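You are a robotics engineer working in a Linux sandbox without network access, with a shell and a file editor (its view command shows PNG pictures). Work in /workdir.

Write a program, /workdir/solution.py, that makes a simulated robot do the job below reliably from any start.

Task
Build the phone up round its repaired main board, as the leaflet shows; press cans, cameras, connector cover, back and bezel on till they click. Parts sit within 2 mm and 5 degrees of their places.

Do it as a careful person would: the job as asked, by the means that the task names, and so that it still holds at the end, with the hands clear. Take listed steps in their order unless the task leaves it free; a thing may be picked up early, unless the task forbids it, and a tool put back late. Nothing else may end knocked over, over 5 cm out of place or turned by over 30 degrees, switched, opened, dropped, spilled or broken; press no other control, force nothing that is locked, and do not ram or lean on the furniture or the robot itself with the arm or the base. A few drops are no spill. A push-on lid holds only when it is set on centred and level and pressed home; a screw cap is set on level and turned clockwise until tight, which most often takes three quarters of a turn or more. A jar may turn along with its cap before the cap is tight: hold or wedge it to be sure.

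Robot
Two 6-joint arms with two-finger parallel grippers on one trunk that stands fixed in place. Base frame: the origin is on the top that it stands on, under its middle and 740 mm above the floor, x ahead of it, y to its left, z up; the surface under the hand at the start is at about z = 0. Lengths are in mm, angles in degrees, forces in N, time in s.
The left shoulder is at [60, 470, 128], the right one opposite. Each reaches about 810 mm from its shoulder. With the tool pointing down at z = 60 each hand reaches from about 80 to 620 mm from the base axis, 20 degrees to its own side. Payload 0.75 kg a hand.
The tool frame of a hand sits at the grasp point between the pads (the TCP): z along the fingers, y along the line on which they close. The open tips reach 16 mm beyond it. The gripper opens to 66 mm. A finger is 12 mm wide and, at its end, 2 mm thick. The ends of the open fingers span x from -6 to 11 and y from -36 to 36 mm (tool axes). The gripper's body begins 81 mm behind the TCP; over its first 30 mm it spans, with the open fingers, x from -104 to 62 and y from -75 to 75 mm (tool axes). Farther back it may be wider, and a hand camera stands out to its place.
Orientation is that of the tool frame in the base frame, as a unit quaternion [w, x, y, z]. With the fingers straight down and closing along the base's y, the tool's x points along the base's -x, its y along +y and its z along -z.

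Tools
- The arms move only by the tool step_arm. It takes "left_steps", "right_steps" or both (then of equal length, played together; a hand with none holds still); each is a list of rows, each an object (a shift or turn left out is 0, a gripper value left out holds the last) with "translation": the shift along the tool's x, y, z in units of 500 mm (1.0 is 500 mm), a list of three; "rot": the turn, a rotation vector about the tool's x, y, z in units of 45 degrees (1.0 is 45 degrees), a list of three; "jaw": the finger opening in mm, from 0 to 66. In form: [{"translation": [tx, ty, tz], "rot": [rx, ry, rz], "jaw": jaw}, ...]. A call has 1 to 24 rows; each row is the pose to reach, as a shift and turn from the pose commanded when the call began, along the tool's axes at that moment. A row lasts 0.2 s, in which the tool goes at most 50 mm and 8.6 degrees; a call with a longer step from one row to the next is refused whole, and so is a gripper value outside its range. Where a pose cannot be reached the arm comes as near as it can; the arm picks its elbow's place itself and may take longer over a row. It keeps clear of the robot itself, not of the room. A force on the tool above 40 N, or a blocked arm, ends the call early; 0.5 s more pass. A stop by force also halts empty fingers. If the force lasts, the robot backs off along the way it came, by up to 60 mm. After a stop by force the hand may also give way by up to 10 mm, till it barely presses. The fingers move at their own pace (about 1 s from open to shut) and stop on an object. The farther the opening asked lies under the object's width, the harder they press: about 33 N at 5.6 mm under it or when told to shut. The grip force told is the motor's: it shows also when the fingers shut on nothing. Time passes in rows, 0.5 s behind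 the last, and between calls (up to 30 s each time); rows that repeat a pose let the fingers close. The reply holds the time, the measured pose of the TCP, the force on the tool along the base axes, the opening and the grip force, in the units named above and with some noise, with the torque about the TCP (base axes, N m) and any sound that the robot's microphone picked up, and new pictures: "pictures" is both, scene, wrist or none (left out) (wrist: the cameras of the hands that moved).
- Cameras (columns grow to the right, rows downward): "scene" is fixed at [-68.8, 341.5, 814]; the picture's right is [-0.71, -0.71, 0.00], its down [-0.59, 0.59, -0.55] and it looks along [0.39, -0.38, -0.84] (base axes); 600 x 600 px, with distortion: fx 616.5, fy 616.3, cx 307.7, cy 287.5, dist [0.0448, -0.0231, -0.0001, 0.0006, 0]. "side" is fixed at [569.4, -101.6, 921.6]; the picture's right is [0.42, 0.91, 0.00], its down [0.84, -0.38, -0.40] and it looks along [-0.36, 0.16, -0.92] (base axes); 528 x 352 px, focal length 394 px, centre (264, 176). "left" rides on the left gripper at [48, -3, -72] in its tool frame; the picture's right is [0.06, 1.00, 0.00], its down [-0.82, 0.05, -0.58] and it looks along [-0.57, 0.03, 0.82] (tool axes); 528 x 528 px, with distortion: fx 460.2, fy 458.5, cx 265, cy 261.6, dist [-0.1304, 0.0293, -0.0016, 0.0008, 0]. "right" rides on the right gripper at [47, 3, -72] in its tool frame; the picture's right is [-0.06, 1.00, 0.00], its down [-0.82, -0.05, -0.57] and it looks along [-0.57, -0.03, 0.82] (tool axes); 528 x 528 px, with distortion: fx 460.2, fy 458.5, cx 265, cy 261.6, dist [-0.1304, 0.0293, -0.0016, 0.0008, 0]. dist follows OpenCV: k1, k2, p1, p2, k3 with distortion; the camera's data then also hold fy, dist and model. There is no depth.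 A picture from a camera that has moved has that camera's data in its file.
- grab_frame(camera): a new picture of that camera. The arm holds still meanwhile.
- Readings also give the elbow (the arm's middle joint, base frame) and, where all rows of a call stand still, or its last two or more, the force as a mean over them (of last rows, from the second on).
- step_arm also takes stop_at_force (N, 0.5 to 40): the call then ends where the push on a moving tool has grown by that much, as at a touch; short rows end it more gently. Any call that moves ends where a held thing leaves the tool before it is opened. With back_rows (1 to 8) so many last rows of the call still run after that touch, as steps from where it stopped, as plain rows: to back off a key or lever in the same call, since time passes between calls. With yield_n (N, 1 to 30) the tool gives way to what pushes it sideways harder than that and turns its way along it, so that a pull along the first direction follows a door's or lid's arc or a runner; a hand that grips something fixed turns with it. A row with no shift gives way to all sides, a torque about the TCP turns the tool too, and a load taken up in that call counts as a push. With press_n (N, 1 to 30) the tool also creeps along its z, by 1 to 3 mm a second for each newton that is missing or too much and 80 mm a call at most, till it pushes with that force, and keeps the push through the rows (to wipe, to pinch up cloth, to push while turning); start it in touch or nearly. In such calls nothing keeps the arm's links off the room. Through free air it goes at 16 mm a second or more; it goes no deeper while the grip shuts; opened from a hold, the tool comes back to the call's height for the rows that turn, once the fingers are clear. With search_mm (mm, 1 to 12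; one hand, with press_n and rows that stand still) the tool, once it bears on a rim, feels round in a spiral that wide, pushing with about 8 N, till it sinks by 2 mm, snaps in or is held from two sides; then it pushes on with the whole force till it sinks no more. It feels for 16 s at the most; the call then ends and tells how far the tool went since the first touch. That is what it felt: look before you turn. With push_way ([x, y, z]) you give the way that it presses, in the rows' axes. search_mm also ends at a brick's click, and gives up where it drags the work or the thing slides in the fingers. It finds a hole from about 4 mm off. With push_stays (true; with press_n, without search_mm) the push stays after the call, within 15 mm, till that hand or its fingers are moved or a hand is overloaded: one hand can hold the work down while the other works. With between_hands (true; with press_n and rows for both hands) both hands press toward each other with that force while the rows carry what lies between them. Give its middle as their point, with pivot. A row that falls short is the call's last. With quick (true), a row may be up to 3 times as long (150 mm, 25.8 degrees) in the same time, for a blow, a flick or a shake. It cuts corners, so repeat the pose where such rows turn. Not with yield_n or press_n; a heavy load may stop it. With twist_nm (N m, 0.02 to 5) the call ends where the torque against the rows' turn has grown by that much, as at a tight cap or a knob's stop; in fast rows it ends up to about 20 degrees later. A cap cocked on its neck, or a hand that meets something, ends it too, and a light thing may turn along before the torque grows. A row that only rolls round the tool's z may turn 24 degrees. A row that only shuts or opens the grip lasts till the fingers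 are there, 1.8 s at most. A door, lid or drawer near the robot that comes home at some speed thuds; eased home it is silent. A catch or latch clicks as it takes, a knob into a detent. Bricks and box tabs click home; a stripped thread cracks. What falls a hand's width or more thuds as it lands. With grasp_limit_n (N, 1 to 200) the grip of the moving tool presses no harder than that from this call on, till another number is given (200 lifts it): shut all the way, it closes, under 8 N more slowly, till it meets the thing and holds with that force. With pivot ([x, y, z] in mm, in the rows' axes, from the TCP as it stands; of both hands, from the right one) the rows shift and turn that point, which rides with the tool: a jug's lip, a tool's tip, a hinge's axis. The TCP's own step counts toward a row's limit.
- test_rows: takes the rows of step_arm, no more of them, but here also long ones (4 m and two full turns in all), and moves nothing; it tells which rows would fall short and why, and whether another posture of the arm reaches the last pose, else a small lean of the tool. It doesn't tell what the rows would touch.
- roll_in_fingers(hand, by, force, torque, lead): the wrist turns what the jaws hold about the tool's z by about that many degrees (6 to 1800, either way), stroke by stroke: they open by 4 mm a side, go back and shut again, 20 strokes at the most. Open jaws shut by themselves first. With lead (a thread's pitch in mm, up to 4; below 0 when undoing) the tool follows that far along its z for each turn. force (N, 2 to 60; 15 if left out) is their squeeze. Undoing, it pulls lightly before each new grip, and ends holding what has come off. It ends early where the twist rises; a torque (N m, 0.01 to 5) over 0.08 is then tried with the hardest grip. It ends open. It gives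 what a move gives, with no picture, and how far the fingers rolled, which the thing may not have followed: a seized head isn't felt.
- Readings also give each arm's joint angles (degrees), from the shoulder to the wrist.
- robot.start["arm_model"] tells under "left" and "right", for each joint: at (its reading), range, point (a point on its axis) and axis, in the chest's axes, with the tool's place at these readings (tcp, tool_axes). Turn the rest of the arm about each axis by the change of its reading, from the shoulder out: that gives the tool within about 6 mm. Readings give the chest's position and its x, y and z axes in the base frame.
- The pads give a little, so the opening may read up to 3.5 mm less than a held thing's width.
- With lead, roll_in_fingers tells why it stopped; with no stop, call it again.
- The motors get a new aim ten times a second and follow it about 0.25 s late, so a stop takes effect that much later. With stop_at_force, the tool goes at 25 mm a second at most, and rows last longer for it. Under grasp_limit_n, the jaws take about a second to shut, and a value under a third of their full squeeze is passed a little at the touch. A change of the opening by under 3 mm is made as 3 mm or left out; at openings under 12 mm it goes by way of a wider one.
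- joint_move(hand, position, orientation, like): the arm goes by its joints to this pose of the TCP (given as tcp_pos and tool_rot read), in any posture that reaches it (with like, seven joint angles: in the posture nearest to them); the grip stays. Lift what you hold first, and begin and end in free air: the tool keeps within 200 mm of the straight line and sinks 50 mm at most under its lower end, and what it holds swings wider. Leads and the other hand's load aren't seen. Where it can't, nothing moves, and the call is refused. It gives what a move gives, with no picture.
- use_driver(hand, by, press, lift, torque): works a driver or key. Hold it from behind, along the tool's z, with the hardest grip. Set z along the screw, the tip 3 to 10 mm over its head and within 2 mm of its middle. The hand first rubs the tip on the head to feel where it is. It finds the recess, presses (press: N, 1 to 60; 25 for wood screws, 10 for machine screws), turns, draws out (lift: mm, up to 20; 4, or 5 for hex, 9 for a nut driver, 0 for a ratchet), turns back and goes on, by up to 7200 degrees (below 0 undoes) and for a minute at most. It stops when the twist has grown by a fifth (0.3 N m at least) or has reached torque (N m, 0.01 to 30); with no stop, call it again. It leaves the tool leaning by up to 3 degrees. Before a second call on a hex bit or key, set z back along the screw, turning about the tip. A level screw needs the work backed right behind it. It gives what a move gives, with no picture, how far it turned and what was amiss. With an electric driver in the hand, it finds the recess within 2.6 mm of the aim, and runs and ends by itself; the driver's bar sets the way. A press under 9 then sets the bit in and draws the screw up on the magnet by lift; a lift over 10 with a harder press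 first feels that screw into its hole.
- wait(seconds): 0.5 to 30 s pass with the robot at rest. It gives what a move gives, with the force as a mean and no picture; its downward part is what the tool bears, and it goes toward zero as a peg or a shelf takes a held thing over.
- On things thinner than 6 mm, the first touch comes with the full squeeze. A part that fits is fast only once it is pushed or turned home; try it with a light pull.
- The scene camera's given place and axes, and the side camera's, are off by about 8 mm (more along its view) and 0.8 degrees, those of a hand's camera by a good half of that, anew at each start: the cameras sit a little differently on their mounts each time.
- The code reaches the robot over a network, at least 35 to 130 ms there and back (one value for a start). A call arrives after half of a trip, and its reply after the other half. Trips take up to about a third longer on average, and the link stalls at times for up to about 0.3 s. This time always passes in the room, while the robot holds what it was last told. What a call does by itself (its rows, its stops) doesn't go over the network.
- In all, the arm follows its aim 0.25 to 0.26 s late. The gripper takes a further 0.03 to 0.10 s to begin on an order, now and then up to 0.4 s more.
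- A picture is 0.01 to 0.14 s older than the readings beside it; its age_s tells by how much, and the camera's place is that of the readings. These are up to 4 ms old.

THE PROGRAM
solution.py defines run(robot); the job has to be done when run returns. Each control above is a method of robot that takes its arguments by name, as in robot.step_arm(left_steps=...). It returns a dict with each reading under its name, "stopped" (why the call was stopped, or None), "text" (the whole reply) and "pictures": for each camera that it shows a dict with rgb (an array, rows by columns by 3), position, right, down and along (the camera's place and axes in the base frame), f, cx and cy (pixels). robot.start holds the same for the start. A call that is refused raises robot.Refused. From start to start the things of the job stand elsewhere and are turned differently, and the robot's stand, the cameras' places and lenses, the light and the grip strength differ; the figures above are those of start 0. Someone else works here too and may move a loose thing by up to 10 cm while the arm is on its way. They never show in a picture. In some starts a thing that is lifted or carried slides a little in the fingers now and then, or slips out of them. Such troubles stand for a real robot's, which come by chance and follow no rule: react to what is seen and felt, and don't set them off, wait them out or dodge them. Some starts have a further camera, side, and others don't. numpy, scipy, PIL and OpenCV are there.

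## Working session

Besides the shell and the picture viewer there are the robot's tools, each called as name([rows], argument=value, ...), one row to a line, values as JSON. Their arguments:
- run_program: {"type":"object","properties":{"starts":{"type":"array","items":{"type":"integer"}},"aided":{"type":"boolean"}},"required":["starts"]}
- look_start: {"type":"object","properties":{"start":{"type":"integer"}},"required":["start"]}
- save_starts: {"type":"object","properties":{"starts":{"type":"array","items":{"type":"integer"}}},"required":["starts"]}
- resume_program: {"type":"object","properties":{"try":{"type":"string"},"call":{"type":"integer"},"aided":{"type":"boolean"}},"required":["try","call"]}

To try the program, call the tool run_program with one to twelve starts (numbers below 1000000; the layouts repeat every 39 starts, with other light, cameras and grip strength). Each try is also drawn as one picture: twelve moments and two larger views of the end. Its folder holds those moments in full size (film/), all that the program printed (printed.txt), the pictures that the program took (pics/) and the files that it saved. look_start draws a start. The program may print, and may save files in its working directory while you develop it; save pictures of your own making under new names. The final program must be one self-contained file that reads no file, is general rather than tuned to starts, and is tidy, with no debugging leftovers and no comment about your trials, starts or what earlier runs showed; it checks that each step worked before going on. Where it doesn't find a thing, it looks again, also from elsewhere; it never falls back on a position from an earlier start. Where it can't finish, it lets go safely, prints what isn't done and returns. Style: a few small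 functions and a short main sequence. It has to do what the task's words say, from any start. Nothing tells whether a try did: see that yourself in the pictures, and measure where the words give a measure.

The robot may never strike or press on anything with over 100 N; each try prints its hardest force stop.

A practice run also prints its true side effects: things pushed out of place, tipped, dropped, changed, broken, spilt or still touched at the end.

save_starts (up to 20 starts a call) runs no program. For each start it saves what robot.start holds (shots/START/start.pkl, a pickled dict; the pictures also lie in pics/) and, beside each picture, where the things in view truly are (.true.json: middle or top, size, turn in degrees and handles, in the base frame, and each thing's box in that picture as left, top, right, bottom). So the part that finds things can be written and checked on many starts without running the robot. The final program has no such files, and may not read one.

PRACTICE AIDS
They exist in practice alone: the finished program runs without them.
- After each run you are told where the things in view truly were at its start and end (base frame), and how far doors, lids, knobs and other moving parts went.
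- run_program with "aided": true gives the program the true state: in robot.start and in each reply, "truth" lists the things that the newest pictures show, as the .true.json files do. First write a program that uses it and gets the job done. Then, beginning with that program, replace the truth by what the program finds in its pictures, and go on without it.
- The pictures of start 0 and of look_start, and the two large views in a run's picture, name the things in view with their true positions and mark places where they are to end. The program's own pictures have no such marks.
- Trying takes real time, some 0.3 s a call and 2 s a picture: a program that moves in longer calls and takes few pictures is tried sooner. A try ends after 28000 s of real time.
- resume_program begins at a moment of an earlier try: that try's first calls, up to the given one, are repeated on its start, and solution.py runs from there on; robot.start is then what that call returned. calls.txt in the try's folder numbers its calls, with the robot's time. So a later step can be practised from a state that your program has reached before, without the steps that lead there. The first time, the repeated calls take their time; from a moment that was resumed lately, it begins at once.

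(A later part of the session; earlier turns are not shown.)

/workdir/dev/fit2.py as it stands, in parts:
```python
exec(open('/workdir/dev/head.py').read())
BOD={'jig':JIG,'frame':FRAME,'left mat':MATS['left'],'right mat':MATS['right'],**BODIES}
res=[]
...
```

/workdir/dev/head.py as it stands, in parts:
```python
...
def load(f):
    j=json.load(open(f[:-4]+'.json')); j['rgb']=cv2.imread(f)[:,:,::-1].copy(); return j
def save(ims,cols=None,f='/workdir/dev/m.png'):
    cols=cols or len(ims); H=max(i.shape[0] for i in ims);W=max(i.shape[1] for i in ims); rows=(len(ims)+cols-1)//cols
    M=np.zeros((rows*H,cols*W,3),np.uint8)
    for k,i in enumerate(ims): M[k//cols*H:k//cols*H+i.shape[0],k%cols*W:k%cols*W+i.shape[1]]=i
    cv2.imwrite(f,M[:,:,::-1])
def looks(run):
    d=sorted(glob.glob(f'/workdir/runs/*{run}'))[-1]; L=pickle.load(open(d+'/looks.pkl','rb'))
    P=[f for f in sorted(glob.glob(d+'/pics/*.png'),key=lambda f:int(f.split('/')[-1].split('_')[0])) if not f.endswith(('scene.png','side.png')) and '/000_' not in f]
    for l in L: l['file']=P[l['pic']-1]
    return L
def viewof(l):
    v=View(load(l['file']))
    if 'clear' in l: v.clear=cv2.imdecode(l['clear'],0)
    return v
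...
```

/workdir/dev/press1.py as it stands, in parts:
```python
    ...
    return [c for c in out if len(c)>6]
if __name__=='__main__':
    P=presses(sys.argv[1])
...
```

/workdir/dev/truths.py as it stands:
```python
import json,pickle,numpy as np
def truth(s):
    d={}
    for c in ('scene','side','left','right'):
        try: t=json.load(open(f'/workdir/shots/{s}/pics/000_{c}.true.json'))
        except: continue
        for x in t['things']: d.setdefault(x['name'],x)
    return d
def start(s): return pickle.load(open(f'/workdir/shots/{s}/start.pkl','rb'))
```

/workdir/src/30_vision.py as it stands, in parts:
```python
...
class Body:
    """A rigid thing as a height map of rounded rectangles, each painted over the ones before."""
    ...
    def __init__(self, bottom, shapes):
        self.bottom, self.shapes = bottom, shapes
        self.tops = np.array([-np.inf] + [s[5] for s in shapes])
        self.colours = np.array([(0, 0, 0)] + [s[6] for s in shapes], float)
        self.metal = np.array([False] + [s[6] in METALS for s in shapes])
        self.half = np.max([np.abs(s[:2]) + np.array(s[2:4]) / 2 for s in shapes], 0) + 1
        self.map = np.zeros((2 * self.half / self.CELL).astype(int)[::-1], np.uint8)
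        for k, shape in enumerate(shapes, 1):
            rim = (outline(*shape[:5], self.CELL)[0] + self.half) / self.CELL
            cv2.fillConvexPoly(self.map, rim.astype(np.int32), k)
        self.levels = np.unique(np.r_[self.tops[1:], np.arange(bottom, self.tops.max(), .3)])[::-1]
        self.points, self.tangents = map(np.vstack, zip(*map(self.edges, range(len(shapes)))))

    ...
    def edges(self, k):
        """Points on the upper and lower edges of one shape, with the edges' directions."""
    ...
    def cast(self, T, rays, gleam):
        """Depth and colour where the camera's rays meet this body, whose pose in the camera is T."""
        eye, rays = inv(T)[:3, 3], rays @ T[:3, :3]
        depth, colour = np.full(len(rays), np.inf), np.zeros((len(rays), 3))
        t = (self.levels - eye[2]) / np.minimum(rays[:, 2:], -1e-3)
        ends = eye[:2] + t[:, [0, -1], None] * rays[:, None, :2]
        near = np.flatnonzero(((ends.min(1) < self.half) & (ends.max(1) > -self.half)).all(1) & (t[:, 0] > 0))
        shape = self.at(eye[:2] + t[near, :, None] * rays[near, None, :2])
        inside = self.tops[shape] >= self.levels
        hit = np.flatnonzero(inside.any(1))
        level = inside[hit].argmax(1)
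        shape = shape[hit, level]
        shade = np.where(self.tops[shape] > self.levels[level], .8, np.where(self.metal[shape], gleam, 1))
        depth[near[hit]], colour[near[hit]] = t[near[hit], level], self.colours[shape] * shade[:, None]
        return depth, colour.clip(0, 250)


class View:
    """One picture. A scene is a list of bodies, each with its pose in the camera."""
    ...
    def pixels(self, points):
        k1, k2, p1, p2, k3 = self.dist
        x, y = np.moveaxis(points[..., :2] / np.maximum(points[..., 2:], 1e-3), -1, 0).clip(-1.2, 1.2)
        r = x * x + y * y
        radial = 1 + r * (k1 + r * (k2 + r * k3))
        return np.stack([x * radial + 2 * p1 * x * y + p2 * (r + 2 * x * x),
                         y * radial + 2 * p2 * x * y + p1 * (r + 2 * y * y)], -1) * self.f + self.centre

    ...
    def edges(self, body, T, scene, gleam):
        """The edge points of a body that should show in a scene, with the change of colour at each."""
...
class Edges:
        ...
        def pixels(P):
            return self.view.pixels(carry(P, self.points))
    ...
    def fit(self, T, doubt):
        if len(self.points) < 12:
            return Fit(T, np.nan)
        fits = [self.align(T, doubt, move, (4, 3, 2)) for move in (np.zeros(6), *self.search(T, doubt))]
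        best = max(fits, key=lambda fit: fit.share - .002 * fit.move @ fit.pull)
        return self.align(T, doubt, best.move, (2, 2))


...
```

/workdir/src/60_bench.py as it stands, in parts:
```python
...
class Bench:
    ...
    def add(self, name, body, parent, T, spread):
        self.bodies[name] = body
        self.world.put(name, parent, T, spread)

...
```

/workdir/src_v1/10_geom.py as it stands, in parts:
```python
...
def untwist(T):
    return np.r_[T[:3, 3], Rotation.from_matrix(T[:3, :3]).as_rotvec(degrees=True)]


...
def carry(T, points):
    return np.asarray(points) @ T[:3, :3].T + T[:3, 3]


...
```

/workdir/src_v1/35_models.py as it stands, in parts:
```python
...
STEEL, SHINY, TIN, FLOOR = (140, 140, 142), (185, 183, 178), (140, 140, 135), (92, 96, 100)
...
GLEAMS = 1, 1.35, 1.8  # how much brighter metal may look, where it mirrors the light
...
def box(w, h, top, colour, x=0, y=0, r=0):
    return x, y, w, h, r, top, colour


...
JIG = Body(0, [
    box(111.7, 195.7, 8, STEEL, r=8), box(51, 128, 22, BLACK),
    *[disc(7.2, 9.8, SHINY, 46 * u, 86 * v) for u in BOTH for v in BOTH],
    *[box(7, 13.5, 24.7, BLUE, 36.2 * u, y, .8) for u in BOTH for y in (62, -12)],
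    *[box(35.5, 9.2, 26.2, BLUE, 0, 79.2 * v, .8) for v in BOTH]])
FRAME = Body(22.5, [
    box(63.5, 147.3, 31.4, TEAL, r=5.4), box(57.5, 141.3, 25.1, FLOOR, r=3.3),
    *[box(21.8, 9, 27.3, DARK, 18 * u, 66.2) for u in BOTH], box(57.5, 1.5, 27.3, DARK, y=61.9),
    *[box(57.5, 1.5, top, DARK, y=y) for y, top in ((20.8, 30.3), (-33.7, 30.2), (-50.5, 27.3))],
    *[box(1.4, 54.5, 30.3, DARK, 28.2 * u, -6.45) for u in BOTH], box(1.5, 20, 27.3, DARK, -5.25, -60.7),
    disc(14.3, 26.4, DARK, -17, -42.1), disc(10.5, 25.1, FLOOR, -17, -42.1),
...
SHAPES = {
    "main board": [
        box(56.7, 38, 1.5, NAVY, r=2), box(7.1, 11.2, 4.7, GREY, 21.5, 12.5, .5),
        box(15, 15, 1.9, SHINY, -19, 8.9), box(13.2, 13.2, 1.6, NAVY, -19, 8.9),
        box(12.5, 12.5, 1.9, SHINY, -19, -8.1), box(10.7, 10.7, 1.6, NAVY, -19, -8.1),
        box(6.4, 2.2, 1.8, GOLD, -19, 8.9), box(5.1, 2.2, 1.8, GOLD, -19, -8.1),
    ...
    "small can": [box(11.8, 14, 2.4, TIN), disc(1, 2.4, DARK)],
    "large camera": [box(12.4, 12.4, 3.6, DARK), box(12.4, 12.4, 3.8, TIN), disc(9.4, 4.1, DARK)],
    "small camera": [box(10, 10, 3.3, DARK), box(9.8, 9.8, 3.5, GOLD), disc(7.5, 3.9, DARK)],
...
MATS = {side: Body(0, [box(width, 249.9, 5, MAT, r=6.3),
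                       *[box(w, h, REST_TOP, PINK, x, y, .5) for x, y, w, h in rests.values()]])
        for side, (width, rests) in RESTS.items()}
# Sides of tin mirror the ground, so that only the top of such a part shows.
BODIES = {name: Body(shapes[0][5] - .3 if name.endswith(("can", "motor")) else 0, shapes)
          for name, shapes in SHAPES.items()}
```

View /workdir/dev/m.png

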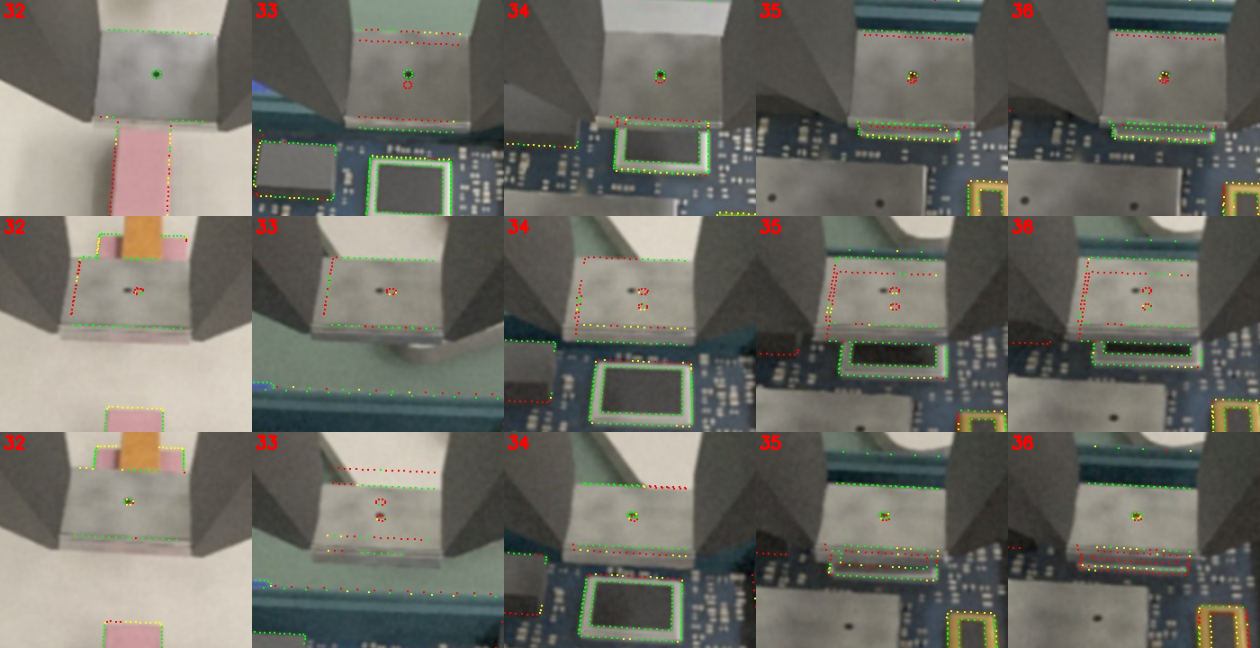

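```bash
cd /workdir && cp -r src src_v2 && python - <<'EOF'
p='src/30_vision.py'; s=open(p).read()
old="""        shade = np.where(self.tops[shape] > self.levels[level], .8, np.where(self.metal[shape], gleam, 1))
"""
new="""        shade = np.where(self.tops[shape] > self.levels[level], self.flank[shape], np.where(self.metal[shape], gleam, 1))
"""
assert old in s; s=s.replace(old,new)
old="""        self.half = np.max("""
new="""        self.flank = np.array([1] + [np.nan if s[6] == TIN else .8 for s in shapes])  # tin sides mirror the ground
        self.half = np.max("""
s=s.replace(old,new); open(p,'w').write(s)
p='src/35_models.py'; s=open(p).read()
a=s.index("# Sides of tin"); s=s[:a]+"BODIES = {name: Body(0, shapes) for name, shapes in SHAPES.items()}\n"
s=s.replace("box(12.4, 12.4, 3.8, TIN)","box(12.2, 12.2, 3.8, TIN)")
open(p,'w').write(s)
EOF
cat > dev/fit3.py <<'EOF'
exec(open('/workdir/dev/head.py').read())
import collections
BOD={'jig':JIG,'frame':FRAME,'left mat':MATS['left'],'right mat':MATS['right'],**BODIES}
res=collections.defaultdict(list)
for d in sorted(sum((glob.glob('/workdir/runs/'+g) for g in sys.argv[1].split(',')),[])):
    L=looks(d.split('/')[-1]); done=set()
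    for l in L:
        name=l['name']
        if name not in (sys.argv[2:] or BODIES) or 'doubt' not in l or (l['no'],name) in done: continue
        done.add((l['no'],name))
        W=l['camera']@l['scene'][name]; tips=l['camera']@l['tips']
        phase='rest' if W[2,3]<15 else 'held' if l['opening']<64 and norm((W-tips)[:3,3])<18 else 'seat'
        v=viewof(l); T=l['scene'][name]; scene=[(BOD[o],P) for o,P in l['scene'].items()]
        f=max((v.edges(BOD[name],T,scene,g).fit(T,l['doubt']) for g in GLEAMS),key=lambda f:np.nan_to_num(f.share))
        dd=untwist(inv(l['pose'])@f.pose); res[name,phase].append((l['share'],f.share,*dd))
for k,r in sorted(res.items()):
    r=np.array(r); print('%-28s n%4d'%(' '.join(k),len(r)),'nan',np.isnan(r[:,:2]).sum(0),'median',np.nanmedian(r[:,:2],0),'p10',np.nanpercentile(r[:,:2],10,0),'shift',r[:,2:].mean(0)[[0,1,2,5]],r[:,2:].std(0)[[0,1,2,5]])
EOF
time python dev/fit3.py '028_start3,028_start5,028_start14,028_start19,028_start31,028_start1,031_*'
```

```text
SIM carrier held             n  78 nan [0 0] median [0.91 0.91] p10 [0.77 0.77] shift [-0.  0.  0.  0.] [0. 0. 0. 0.]
SIM carrier rest             n  25 nan [0 0] median [0.88 0.88] p10 [0.84 0.84] shift [-0.  0. -0. -0.] [0. 0. 0. 0.]
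SIM carrier seat             n   6 nan [0 0] median [0.42 0.42] p10 [0.22 0.22] shift [0. 0. 0. 0.] [0. 0. 0. 0.]
back held                    n  30 nan [0 0] median [0.87 0.87] p10 [0.79 0.79] shift [ 0. -0.  0. -0.] [0. 0. 0. 0.]
back rest                    n  24 nan [0 0] median [0.88 0.88] p10 [0.86 0.86] shift [-0.  0. -0.  0.] [0. 0. 0. 0.]
back seat                    n  48 nan [0 0] median [0.88 0.88] p10 [0.81 0.81] shift [0. 0. 0. 0.] [0. 0. 0. 0.]
battery held                 n  37 nan [11 11] median [0.87 0.87] p10 [0.81 0.81] shift [ 0.  0. -0.  0.] [0. 0. 0. 0.]
battery rest                 n  24 nan [0 0] median [0.96 0.96] p10 [0.89 0.89] shift [ 0. -0.  0.  0.] [0. 0. 0. 0.]
battery seat                 n  14 nan [5 5] median [0.87 0.87] p10 [0.75 0.75] shift [ 0. -0.  0. -0.] [0. 0. 0. 0.]
bezel held                   n  30 nan [0 0] median [0.89 0.89] p10 [0.85 0.85] shift [ 0. -0.  0. -0.] [0. 0. 0. 0.]
bezel rest                   n  24 nan [0 0] median [0.89 0.89] p10 [0.86 0.86] shift [0. 0. 0. 0.] [0. 0. 0. 0.]
bezel seat                   n  12 nan [0 0] median [0.84 0.84] p10 [0.81 0.81] shift [-0. -0.  0.  0.] [0. 0. 0. 0.]
charging board held          n  30 nan [0 0] median [0.65 0.65] p10 [0.55 0.55] shift [-0. -0.  0. -0.] [0. 0. 0. 0.]
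charging board rest          n  25 nan [0 0] median [0.79 0.79] p10 [0.74 0.74] shift [-0. -0.  0.  0.] [0. 0. 0. 0.]
charging board seat          n   6 nan [0 0] median [0.56 0.56] p10 [0.5 0.5] shift [-0. -0.  0. -0.] [0. 0. 0. 0.]
coil plate held              n  25 nan [0 0] median [0.84 0.85] p10 [0.8 0.8] shift [0. 0. 0. 0.] [0. 0. 0. 0.]
coil plate rest              n  21 nan [0 0] median [0.9 0.9] p10 [0.87 0.87] shift [-0.  0. -0.  0.] [0. 0. 0. 0.]
coil plate seat              n   5 nan [0 0] median [0.86 0.86] p10 [0.84 0.84] shift [ 0.  0.  0. -0.] [0. 0. 0. 0.]
coin motor held              n  30 nan [0 0] median [0.65 0.77] p10 [0.6  0.68] shift [ 0. -0.  0. -0.] [0.01 0.   0.01 0.  ]
coin motor rest              n  24 nan [0 0] median [0.85 0.94] p10 [0.81 0.88] shift [0.01 0.   0.   0.  ] [0.02 0.01 0.   0.01]
coin motor seat              n   6 nan [0 0] median [0.85 0.92] p10 [0.83 0.91] shift [ 0.03  0.01 -0.04  0.  ] [0.03 0.01 0.03 0.  ]
connector cover held         n  60 nan [0 0] median [0.91 0.91] p10 [0.52 0.51] shift [-0.  0. -0.  0.] [0.   0.   0.   0.01]
connector cover rest         n  48 nan [0 0] median [0.84 0.84] p10 [0.66 0.67] shift [-0.  0. -0. -0.] [0. 0. 0. 0.]
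connector cover seat         n  30 nan [0 0] median [0.7 0.7] p10 [0.56 0.56] shift [ 0.  0. -0. -0.] [0. 0. 0. 0.]
earpiece held                n  30 nan [0 0] median [0.95 0.95] p10 [0.85 0.85] shift [ 0. -0. -0. -0.] [0. 0. 0. 0.]
earpiece rest                n  24 nan [0 0] median [0.83 0.83] p10 [0.8 0.8] shift [ 0. -0. -0. -0.] [0. 0. 0. 0.]
earpiece seat                n   6 nan [0 0] median [0.93 0.93] p10 [0.9 0.9] shift [ 0. -0.  0. -0.] [0. 0. 0. 0.]
large camera held            n  60 nan [0 0] median [0.69 0.82] p10 [0.6  0.68] shift [-0.01  0.    0.   -0.01] [0.02 0.   0.01 0.05]
large camera rest            n  48 nan [0 0] median [0.93 0.85] p10 [0.89 0.76] shift [-0.01 -0.   -0.    0.01] [0.03 0.01 0.02 0.19]
large camera seat            n  30 nan [0 0] median [0.59 0.67] p10 [0.52 0.57] shift [ 0.06  0.04 -0.06 -0.05] [0.19 0.18 0.27 0.48]
large can held               n  57 nan [0 0] median [0.8  0.91] p10 [0.64 0.84] shift [ 0.01  0.   -0.    0.  ] [0.02 0.02 0.01 0.07]
large can rest               n  48 nan [0 0] median [0.75 0.87] p10 [0.57 0.73] shift [-0.01 -0.03 -0.01  0.04] [0.05 0.11 0.04 0.14]
large can seat               n  28 nan [0 0] median [0.89 0.93] p10 [0.85 0.88] shift [ 0.04  0.01 -0.02 -0.02] [0.06 0.03 0.07 0.05]
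loudspeaker held             n  30 nan [0 0] median [0.87 0.87] p10 [0.79 0.79] shift [ 0.  0. -0.  0.] [0. 0. 0. 0.]
loudspeaker rest             n  24 nan [0 0] median [0.95 0.95] p10 [0.93 0.93] shift [-0.  0.  0.  0.] [0. 0. 0. 0.]
loudspeaker seat             n   6 nan [0 0] median [0.78 0.78] p10 [0.71 0.71] shift [-0. -0.  0. -0.] [0. 0. 0. 0.]
main board held              n 115 nan [0 0] median [0.76 0.76] p10 [0.56 0.57] shift [ 0. -0.  0. -0.] [0. 0. 0. 0.]
main board rest              n  49 nan [0 0] median [0.78 0.78] p10 [0.62 0.62] shift [ 0. -0. -0. -0.] [0.   0.01 0.   0.01]
main board seat              n 341 nan [0 0] median [0.74 0.75] p10 [0.55 0.56] shift [ 0.  0.  0. -0.] [0.01 0.03 0.01 0.01]
small camera held            n  60 nan [0 0] median [0.7 0.7] p10 [0.63 0.63] shift [ 0.  0.  0. -0.] [0.   0.   0.   0.01]
small camera rest            n  48 nan [0 0] median [0.86 0.86] p10 [0.8 0.8] shift [ 0.  0. -0.  0.] [0.   0.   0.   0.01]
small camera seat            n  30 nan [0 0] median [0.65 0.65] p10 [0.6 0.6] shift [ 0. -0. -0. -0.] [0. 0. 0. 0.]
small can held               n  60 nan [0 0] median [0.78 0.89] p10 [0.41 0.35] shift [ 0.01 -0.02 -0.    0.  ] [0.03 0.2  0.01 0.08]
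small can rest               n  48 nan [0 0] median [0.67 0.78] p10 [0.53 0.56] shift [ 0.05 -0.07 -0.    0.12] [0.34 0.26 0.01 0.34]
small can seat               n  29 nan [0 0] median [0.93 0.94] p10 [0.88 0.92] shift [ 0.02 -0.   -0.01 -0.03] [0.04 0.02 0.05 0.09]
real	3m30.391s
user	3m17.565s
sys	0m4.009s
```

```bash
cd /workdir
grep -h -E "ok sim|BAD sim" runs/028_start{1,3,5,14,19,31,20}/full.txt 2>/dev/null | cut -c1-150; grep -h "v sim" runs/028_start3/full.txt | cut -c1-150; grep -h placed runs/028_start{1,3,5,14,19,31}/full.txt | sed -E 's/ +/ /g' | awk -F'placed |drop' '{print $2 "|" $3}' | sed -E 's/\[[^]]*\] \[[^]]*\]//' | sort | cut -c1-110 | grep -v -E "can|camera"
```

```text
BAD sim 11 True False [11.02  0.31 -0.    0.69  0.74  0.36] [-1.5, -5.2, 2.0]
BAD sim 6.5 True False [5.89 0.02 0.01 0.41 0.55 0.44] [0.1, -1.0, 0.0]
  ok sim out True [ 5.2  -0.19 -0.44  0.8   1.07  0.27]
  ok sim True [-0.18  0.3   0.65]
  ok sim out True [-3.67 -1.21  0.16  0.11 -0.23 -0.39]
  ok sim True [ 1.39 -0.92  0.04]
  ok sim out True [ 1.5  -0.27 -0.54  0.31  4.08  0.83]
  ok sim True [ 0.51 -0.19  0.29]
  ok sim out True [-4.45 -1.07  0.14  0.47 -0.12 -0.67]
  ok sim True [ 1.12 -0.57  2.16]
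  ok sim out True [ 3.42 -0.62  0.05  0.25  0.17 -0.08]
  ok sim True [ 1.01 -0.62  0.36]
  ok sim out True [ 4.36  0.58 -1.08  0.66  3.01 -1.17]
  ok sim True [ 0.11 -0.41 -0.1 ]
  ok sim out True [ 6.57  1.34  0.78  0.21 -2.33  0.4 ]
  ok sim True [ 3.22 -0.93  0.07]
  v sim 30 True True [29.94  0.01  0.84  0.56  0.59  0.18] [-1.7, -0.8, 1.2]
  v sim 27.5 True True [27.45  0.15  1.34 -0.13 -0.43  0.04] [3.2, 4.0, -4.2]
  v sim 26 True True [26.22 -0.09  0.97  0.2  -0.04  0.05] [0.4, -0.7, 0.0]
  v sim 24.5 True True [24.5  -0.04  0.68  0.35  0.38 -0.04] [0.7, 1.2, 3.1]
  v sim 23 True True [22.99  0.47  0.43  0.26  0.39 -0.06] [-3.6, -5.0, 1.6]
  v sim 22 True True [22.    0.32  0.29  0.44  0.56 -0.07] [0.0, -1.1, 2.2]
  v sim 20.5 True True [20.43  0.34  1.88 -0.48  6.72  0.11] [1.3, 1.8, -1.4]
  v sim 18.5 True True [18.17 -0.25  0.01  0.46  0.46 -0.08] [-1.0, -3.5, 1.4]
  v sim 16 True True [15.98 -0.09 -0.06  0.44  0.45 -0.22] [-4.2, -7.8, 0.8]
  v sim 13.5 True True [13.57  0.24 -0.21  0.35  0.27 -0.07] [-3.8, -5.7, -1.4]
  v sim 11 True True [11.16 -0.25 -0.25  0.59  0.32 -0.09] [-1.5, -2.8, 2.6]
  v sim 8.5 True True [ 8.65 -0.05 -0.18  0.52  0.24 -0.07] [-1.2, -2.2, 0.6]
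  v sim 6.5 True True [ 6.41  0.   -0.16  0.58  0.33 -0.18] [-3.8, -8.7, 0.6]
  v sim 4.7 True True [ 4.43 -0.07  0.05 -0.01  0.09 -0.01] [-4.3, -6.9, -1.5]
back | 3.5  True [0.16 0.39 0.85 0.12 0.08 0.16]
back | 3.6  True [-0.11 0.56 0.71 0.24 0.2 0.03]
back | 3.6  True [0.01 0.52 0.87 0.2 0.25 0. ]
back | 3.6  True [0.07 0.34 0.84 0.28 0.31 0.31]
back | 3.7  True [-0.09 0.38 0.74 0.22 0.2 0.02]
back | 4.3  True [0.18 0.67 0.81 0.06 0.11 0.24]
battery | 5.2  True [-0.04 0.31 0.05 0.35 0.41 0. ]
battery | 5.5  True [-0.11 -0.03 -0.33 -0.13 0.74 -0.3 ]
battery | 5.5  True [-0.24 -0.09 -0.12 -0.02 0.53 0.09]
battery | 5.6  True [ 0.05 0.34 -0.26 0.02 0.45 -0.07]
bezel | 2.1  True [ 0.42 0.43 0.68 0.73 0.03 -0.13]
bezel | 2.3  True [-0.06 0.48 0.42 0.97 -0.22 -0.17]
bezel | 2.4  True [ 1.19 0.24 0.69 0.72 -0.08 -0.53]
bezel | 2.4  True [-0.05 0.5 0.48 0.61 -0.04 0.02]
bezel | 2.5  True [ 0.01 0.12 0.62 1.18 0.07 -0.11]
bezel | 3.1  True [ 0.13 0.68 0.64 0.84 -0.14 0.36]
charging board | 10.0  True [ 0.01 -0.04 -0.4 -0.01 0.04 0.11]
charging board | 10.0  True [-0.09 0.12 -0.19 -0.13 0.07 -0.54]
charging board | 10.1  True [-0.03 -0.2 -0.28 -0.17 -0.05 -0.3 ]
charging board | 9.5  True [-0.08 -0.04 -0.44 0.1 -0.06 -0.56]
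charging board | 9.8  True [ 0.16 0.01 -0.2 0.02 0.29 -0.81]
charging board | 9.9  True [ 0.48 1.38 -0.15 0.06 0.21 0.21]
coil plate | 4.8  True [-0.03 0.27 -0.59 0.2 -3.65 1.69]
coil plate | 5.0  True [ 0.22 0.32 -0.12 0.21 -0.24 -1.05]
coil plate | 5.2  True [-0.05 -0.1 -0.27 -0.16 -0.15 -0.53]
coil plate | 5.2  True [-0.09 0.22 -0.08 0.17 -0.27 0.46]
coil plate | 5.3  True [-0.14 -0.63 -0. 0.08 -0.09 1.86]
coin motor | 5.8  True [ 0.01 0.11 -0.07 -0.03 0.17 -0. ]
coin motor | 5.8  True [-0.2 0.09 -0.09 -0.09 -0. 0.01]
coin motor | 5.8  True [-0.3 0.28 -0.29 0.03 0.21 -0.01]
coin motor | 5.9  True [-0.21 0.05 -0.09 0.02 -0.14 -0. ]
coin motor | 6.2  True [-0.05 0.35 -0.19 -0.11 0.28 -0.01]
coin motor | 6.2  True [-0.26 -0.47 -0.03 0.07 -0.19 0. ]
connector cover | 2.1  True [ 0.17 -0.07 0.31 -0.01 0.05 -0.24]
connector cover | 2.9  True [-0.05 0.31 0.38 -0.16 -0.1 0.77]
connector cover | 3.3  True [ 0.16 0.31 0.48 -0. 0.15 -0.37]
connector cover | 4.1  True [-0.07 0.32 0.56 0.02 0.64 -1.58]
connector cover | 4.4  True [ 0.03 -0.08 0.13 -0. 0.48 -2.45]
connector cover | 6.1  True [-1.13 -0.32 -0.48 -0.02 0.61 -1.33]
earpiece | 2.5  True [-0.21 -0.26 -0.22 -0.25 0.17 -0.37]
earpiece | 3.0  True [-0.16 -0.02 0. -0.2 0.12 0.13]
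earpiece | 3.1  True [ 0.06 -0.25 -0.27 -0.18 0.07 -0.07]
earpiece | 3.3  True [ 0.04 -0.35 -0.25 -0.35 0.22 -0.18]
earpiece | 3.5  True [-0.3 -0.14 -0.17 -0.27 -0.04 0.21]
earpiece | 7.7  True [ 0.08 -0.25 -0.02 -0.07 0.06 -0.23]
loudspeaker | 5.7  True [-0.28 0.22 -0.22 -0.17 -0.16 -0.03]
loudspeaker | 6.0  True [-0.11 0.3 -0.2 -0.09 -0.08 -0.15]
loudspeaker | 6.3  True [-0.17 0.17 -0.22 -0.17 -0.19 -0.11]
loudspeaker | 6.3  True [-0.23 -0.39 -0.34 -0.22 0.14 0.05]
loudspeaker | 6.4  True [ 0.08 0.29 -0.29 -0.06 0.37 -0.26]
loudspeaker | 6.6  True [-0.25 0.02 -0.28 0.11 -0.37 0.14]
main board | 6.7  True [-0.11 0.44 -0.19 0.01 -0.04 0.01]
main board | 7.8  True [ 0.11 -0.1 -0.15 -0.1 -0.19 -0.07]
main board | 7.9  True [-0.24 -0.2 -0.22 -0.3 -0.29 -0.15]
main board | 8.2  True [-0.03 0.48 -0.28 0.12 0. -0.03]
main board | 8.4  True [ 0.04 0.31 -0.19 -0.02 -0.13 -0.06]
main board | 8.5  True [ 0.05 -0.17 -0.19 -0.23 -0.29 0.06]
```

```bash
cd /workdir && cat > dev/find1.py <<'EOF'
exec(open('/workdir/dev/head.py').read())
from scipy.optimize import linprog
BOD={'jig':JIG,'frame':FRAME,'left mat':MATS['left'],'right mat':MATS['right'],**BODIES}
def events():
    for s in (2,4,6,8,11,1,14):
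        d=f'/workdir/runs/028_start{s}'
        try: EV=pickle.load(open(d+'/ev.pkl','rb'))
        except FileNotFoundError: continue
        L=looks(f'028_start{s}')
        for k,e in enumerate(EV):
            if e['truth']: yield s,k,e,[L[i] for i in e['pics']]
if __name__=='__main__':
    ims=[]
    for s,k,e,ls in events():
        t=e['truth']; l=ls[-1]; v=View(load(l['file'])); uv=v.pixels(carry(inv(l['camera']),np.array(t['centre'],float))); r=int(max(BOD[e['name']].half.max()*4.2,45))
        im=cv2.getRectSubPix(load(l['file'])['rgb'],(2*r,2*r),tuple(map(float,uv))); im=cv2.resize(im,(128,128),interpolation=cv2.INTER_AREA)[::-1,::-1].copy()
        cv2.putText(im,'%d.%d t%d'%(s,k,t.get('tilt',0)),(2,12),0,.4,(255,0,0),1); ims.append(im)
    save(ims,10)
EOF
python dev/find1.py
```

```text
(no output)
```

View /workdir/dev/m.png

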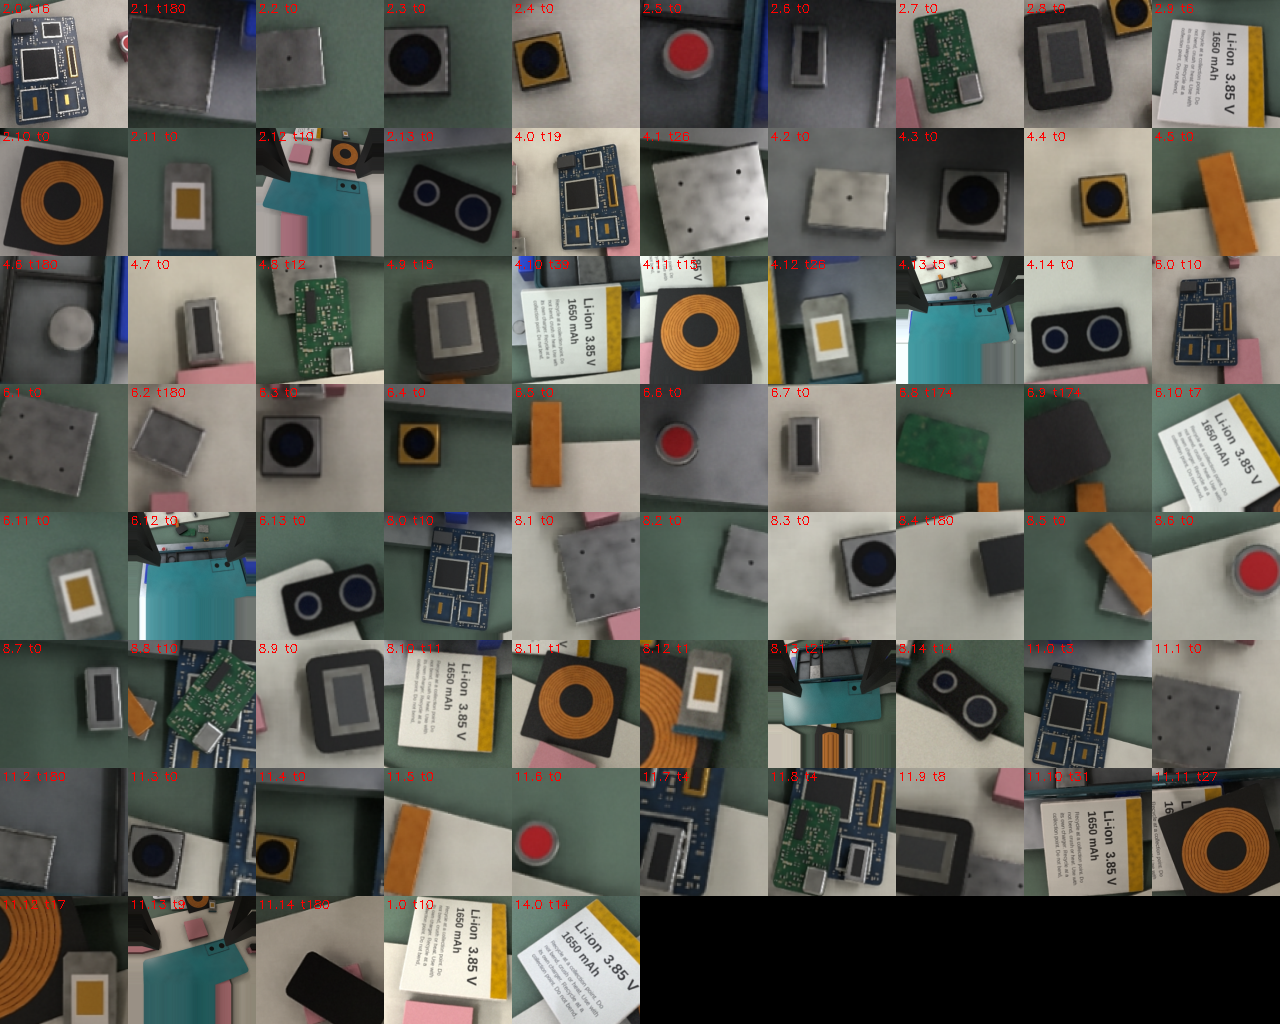

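```bash
cd /workdir && ls && wc -l src/*.py dev/*.py
```

```text
__pycache__
dev
mk.sh
pics
runs
shots
solution.py
src
src_v1
src_v2
start0
    15 src/00_head.py
   111 src/10_geom.py
   254 src/30_vision.py
    74 src/35_models.py
    51 src/40_kin.py
   201 src/50_arm.py
   103 src/60_bench.py
   259 src/70_parts.py
    13 dev/an.py
    54 dev/ba.py
    64 dev/ba_finger.py
    26 dev/ba_frame.py
    57 dev/ba_mats.py
    20 dev/cam.py
    20 dev/data.py
    15 dev/e1.py
    34 dev/e10.py
    12 dev/e11.py
    26 dev/e12.py
    16 dev/e13.py
    16 dev/e14.py
    23 dev/e15.py
    23 dev/e16.py
    16 dev/e17.py
    22 dev/e18.py
    25 dev/e19.py
    37 dev/e2.py
    43 dev/e20.py
    52 dev/e21.py
    52 dev/e22.py
    20 dev/e23.py
    52 dev/e24.py
    56 dev/e25.py
    12 dev/e3.py
    38 dev/e4.py
    14 dev/e5.py
    21 dev/e6.py
    17 dev/e7.py
    24 dev/e8.py
    35 dev/e9.py
    24 dev/errs.py
    18 dev/find1.py
    13 dev/fit1.py
    13 dev/fit2.py
    17 dev/fit3.py
    31 dev/head.py
    23 dev/kin.py
    32 dev/lib0.py
    68 dev/log.py
    19 dev/mont.py
    19 dev/press1.py
    15 dev/press2.py
    11 dev/show.py
    19 dev/t.py
    21 dev/t2.py
     9 dev/truths.py
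   204 dev/vision_old.py
  2579 total
```

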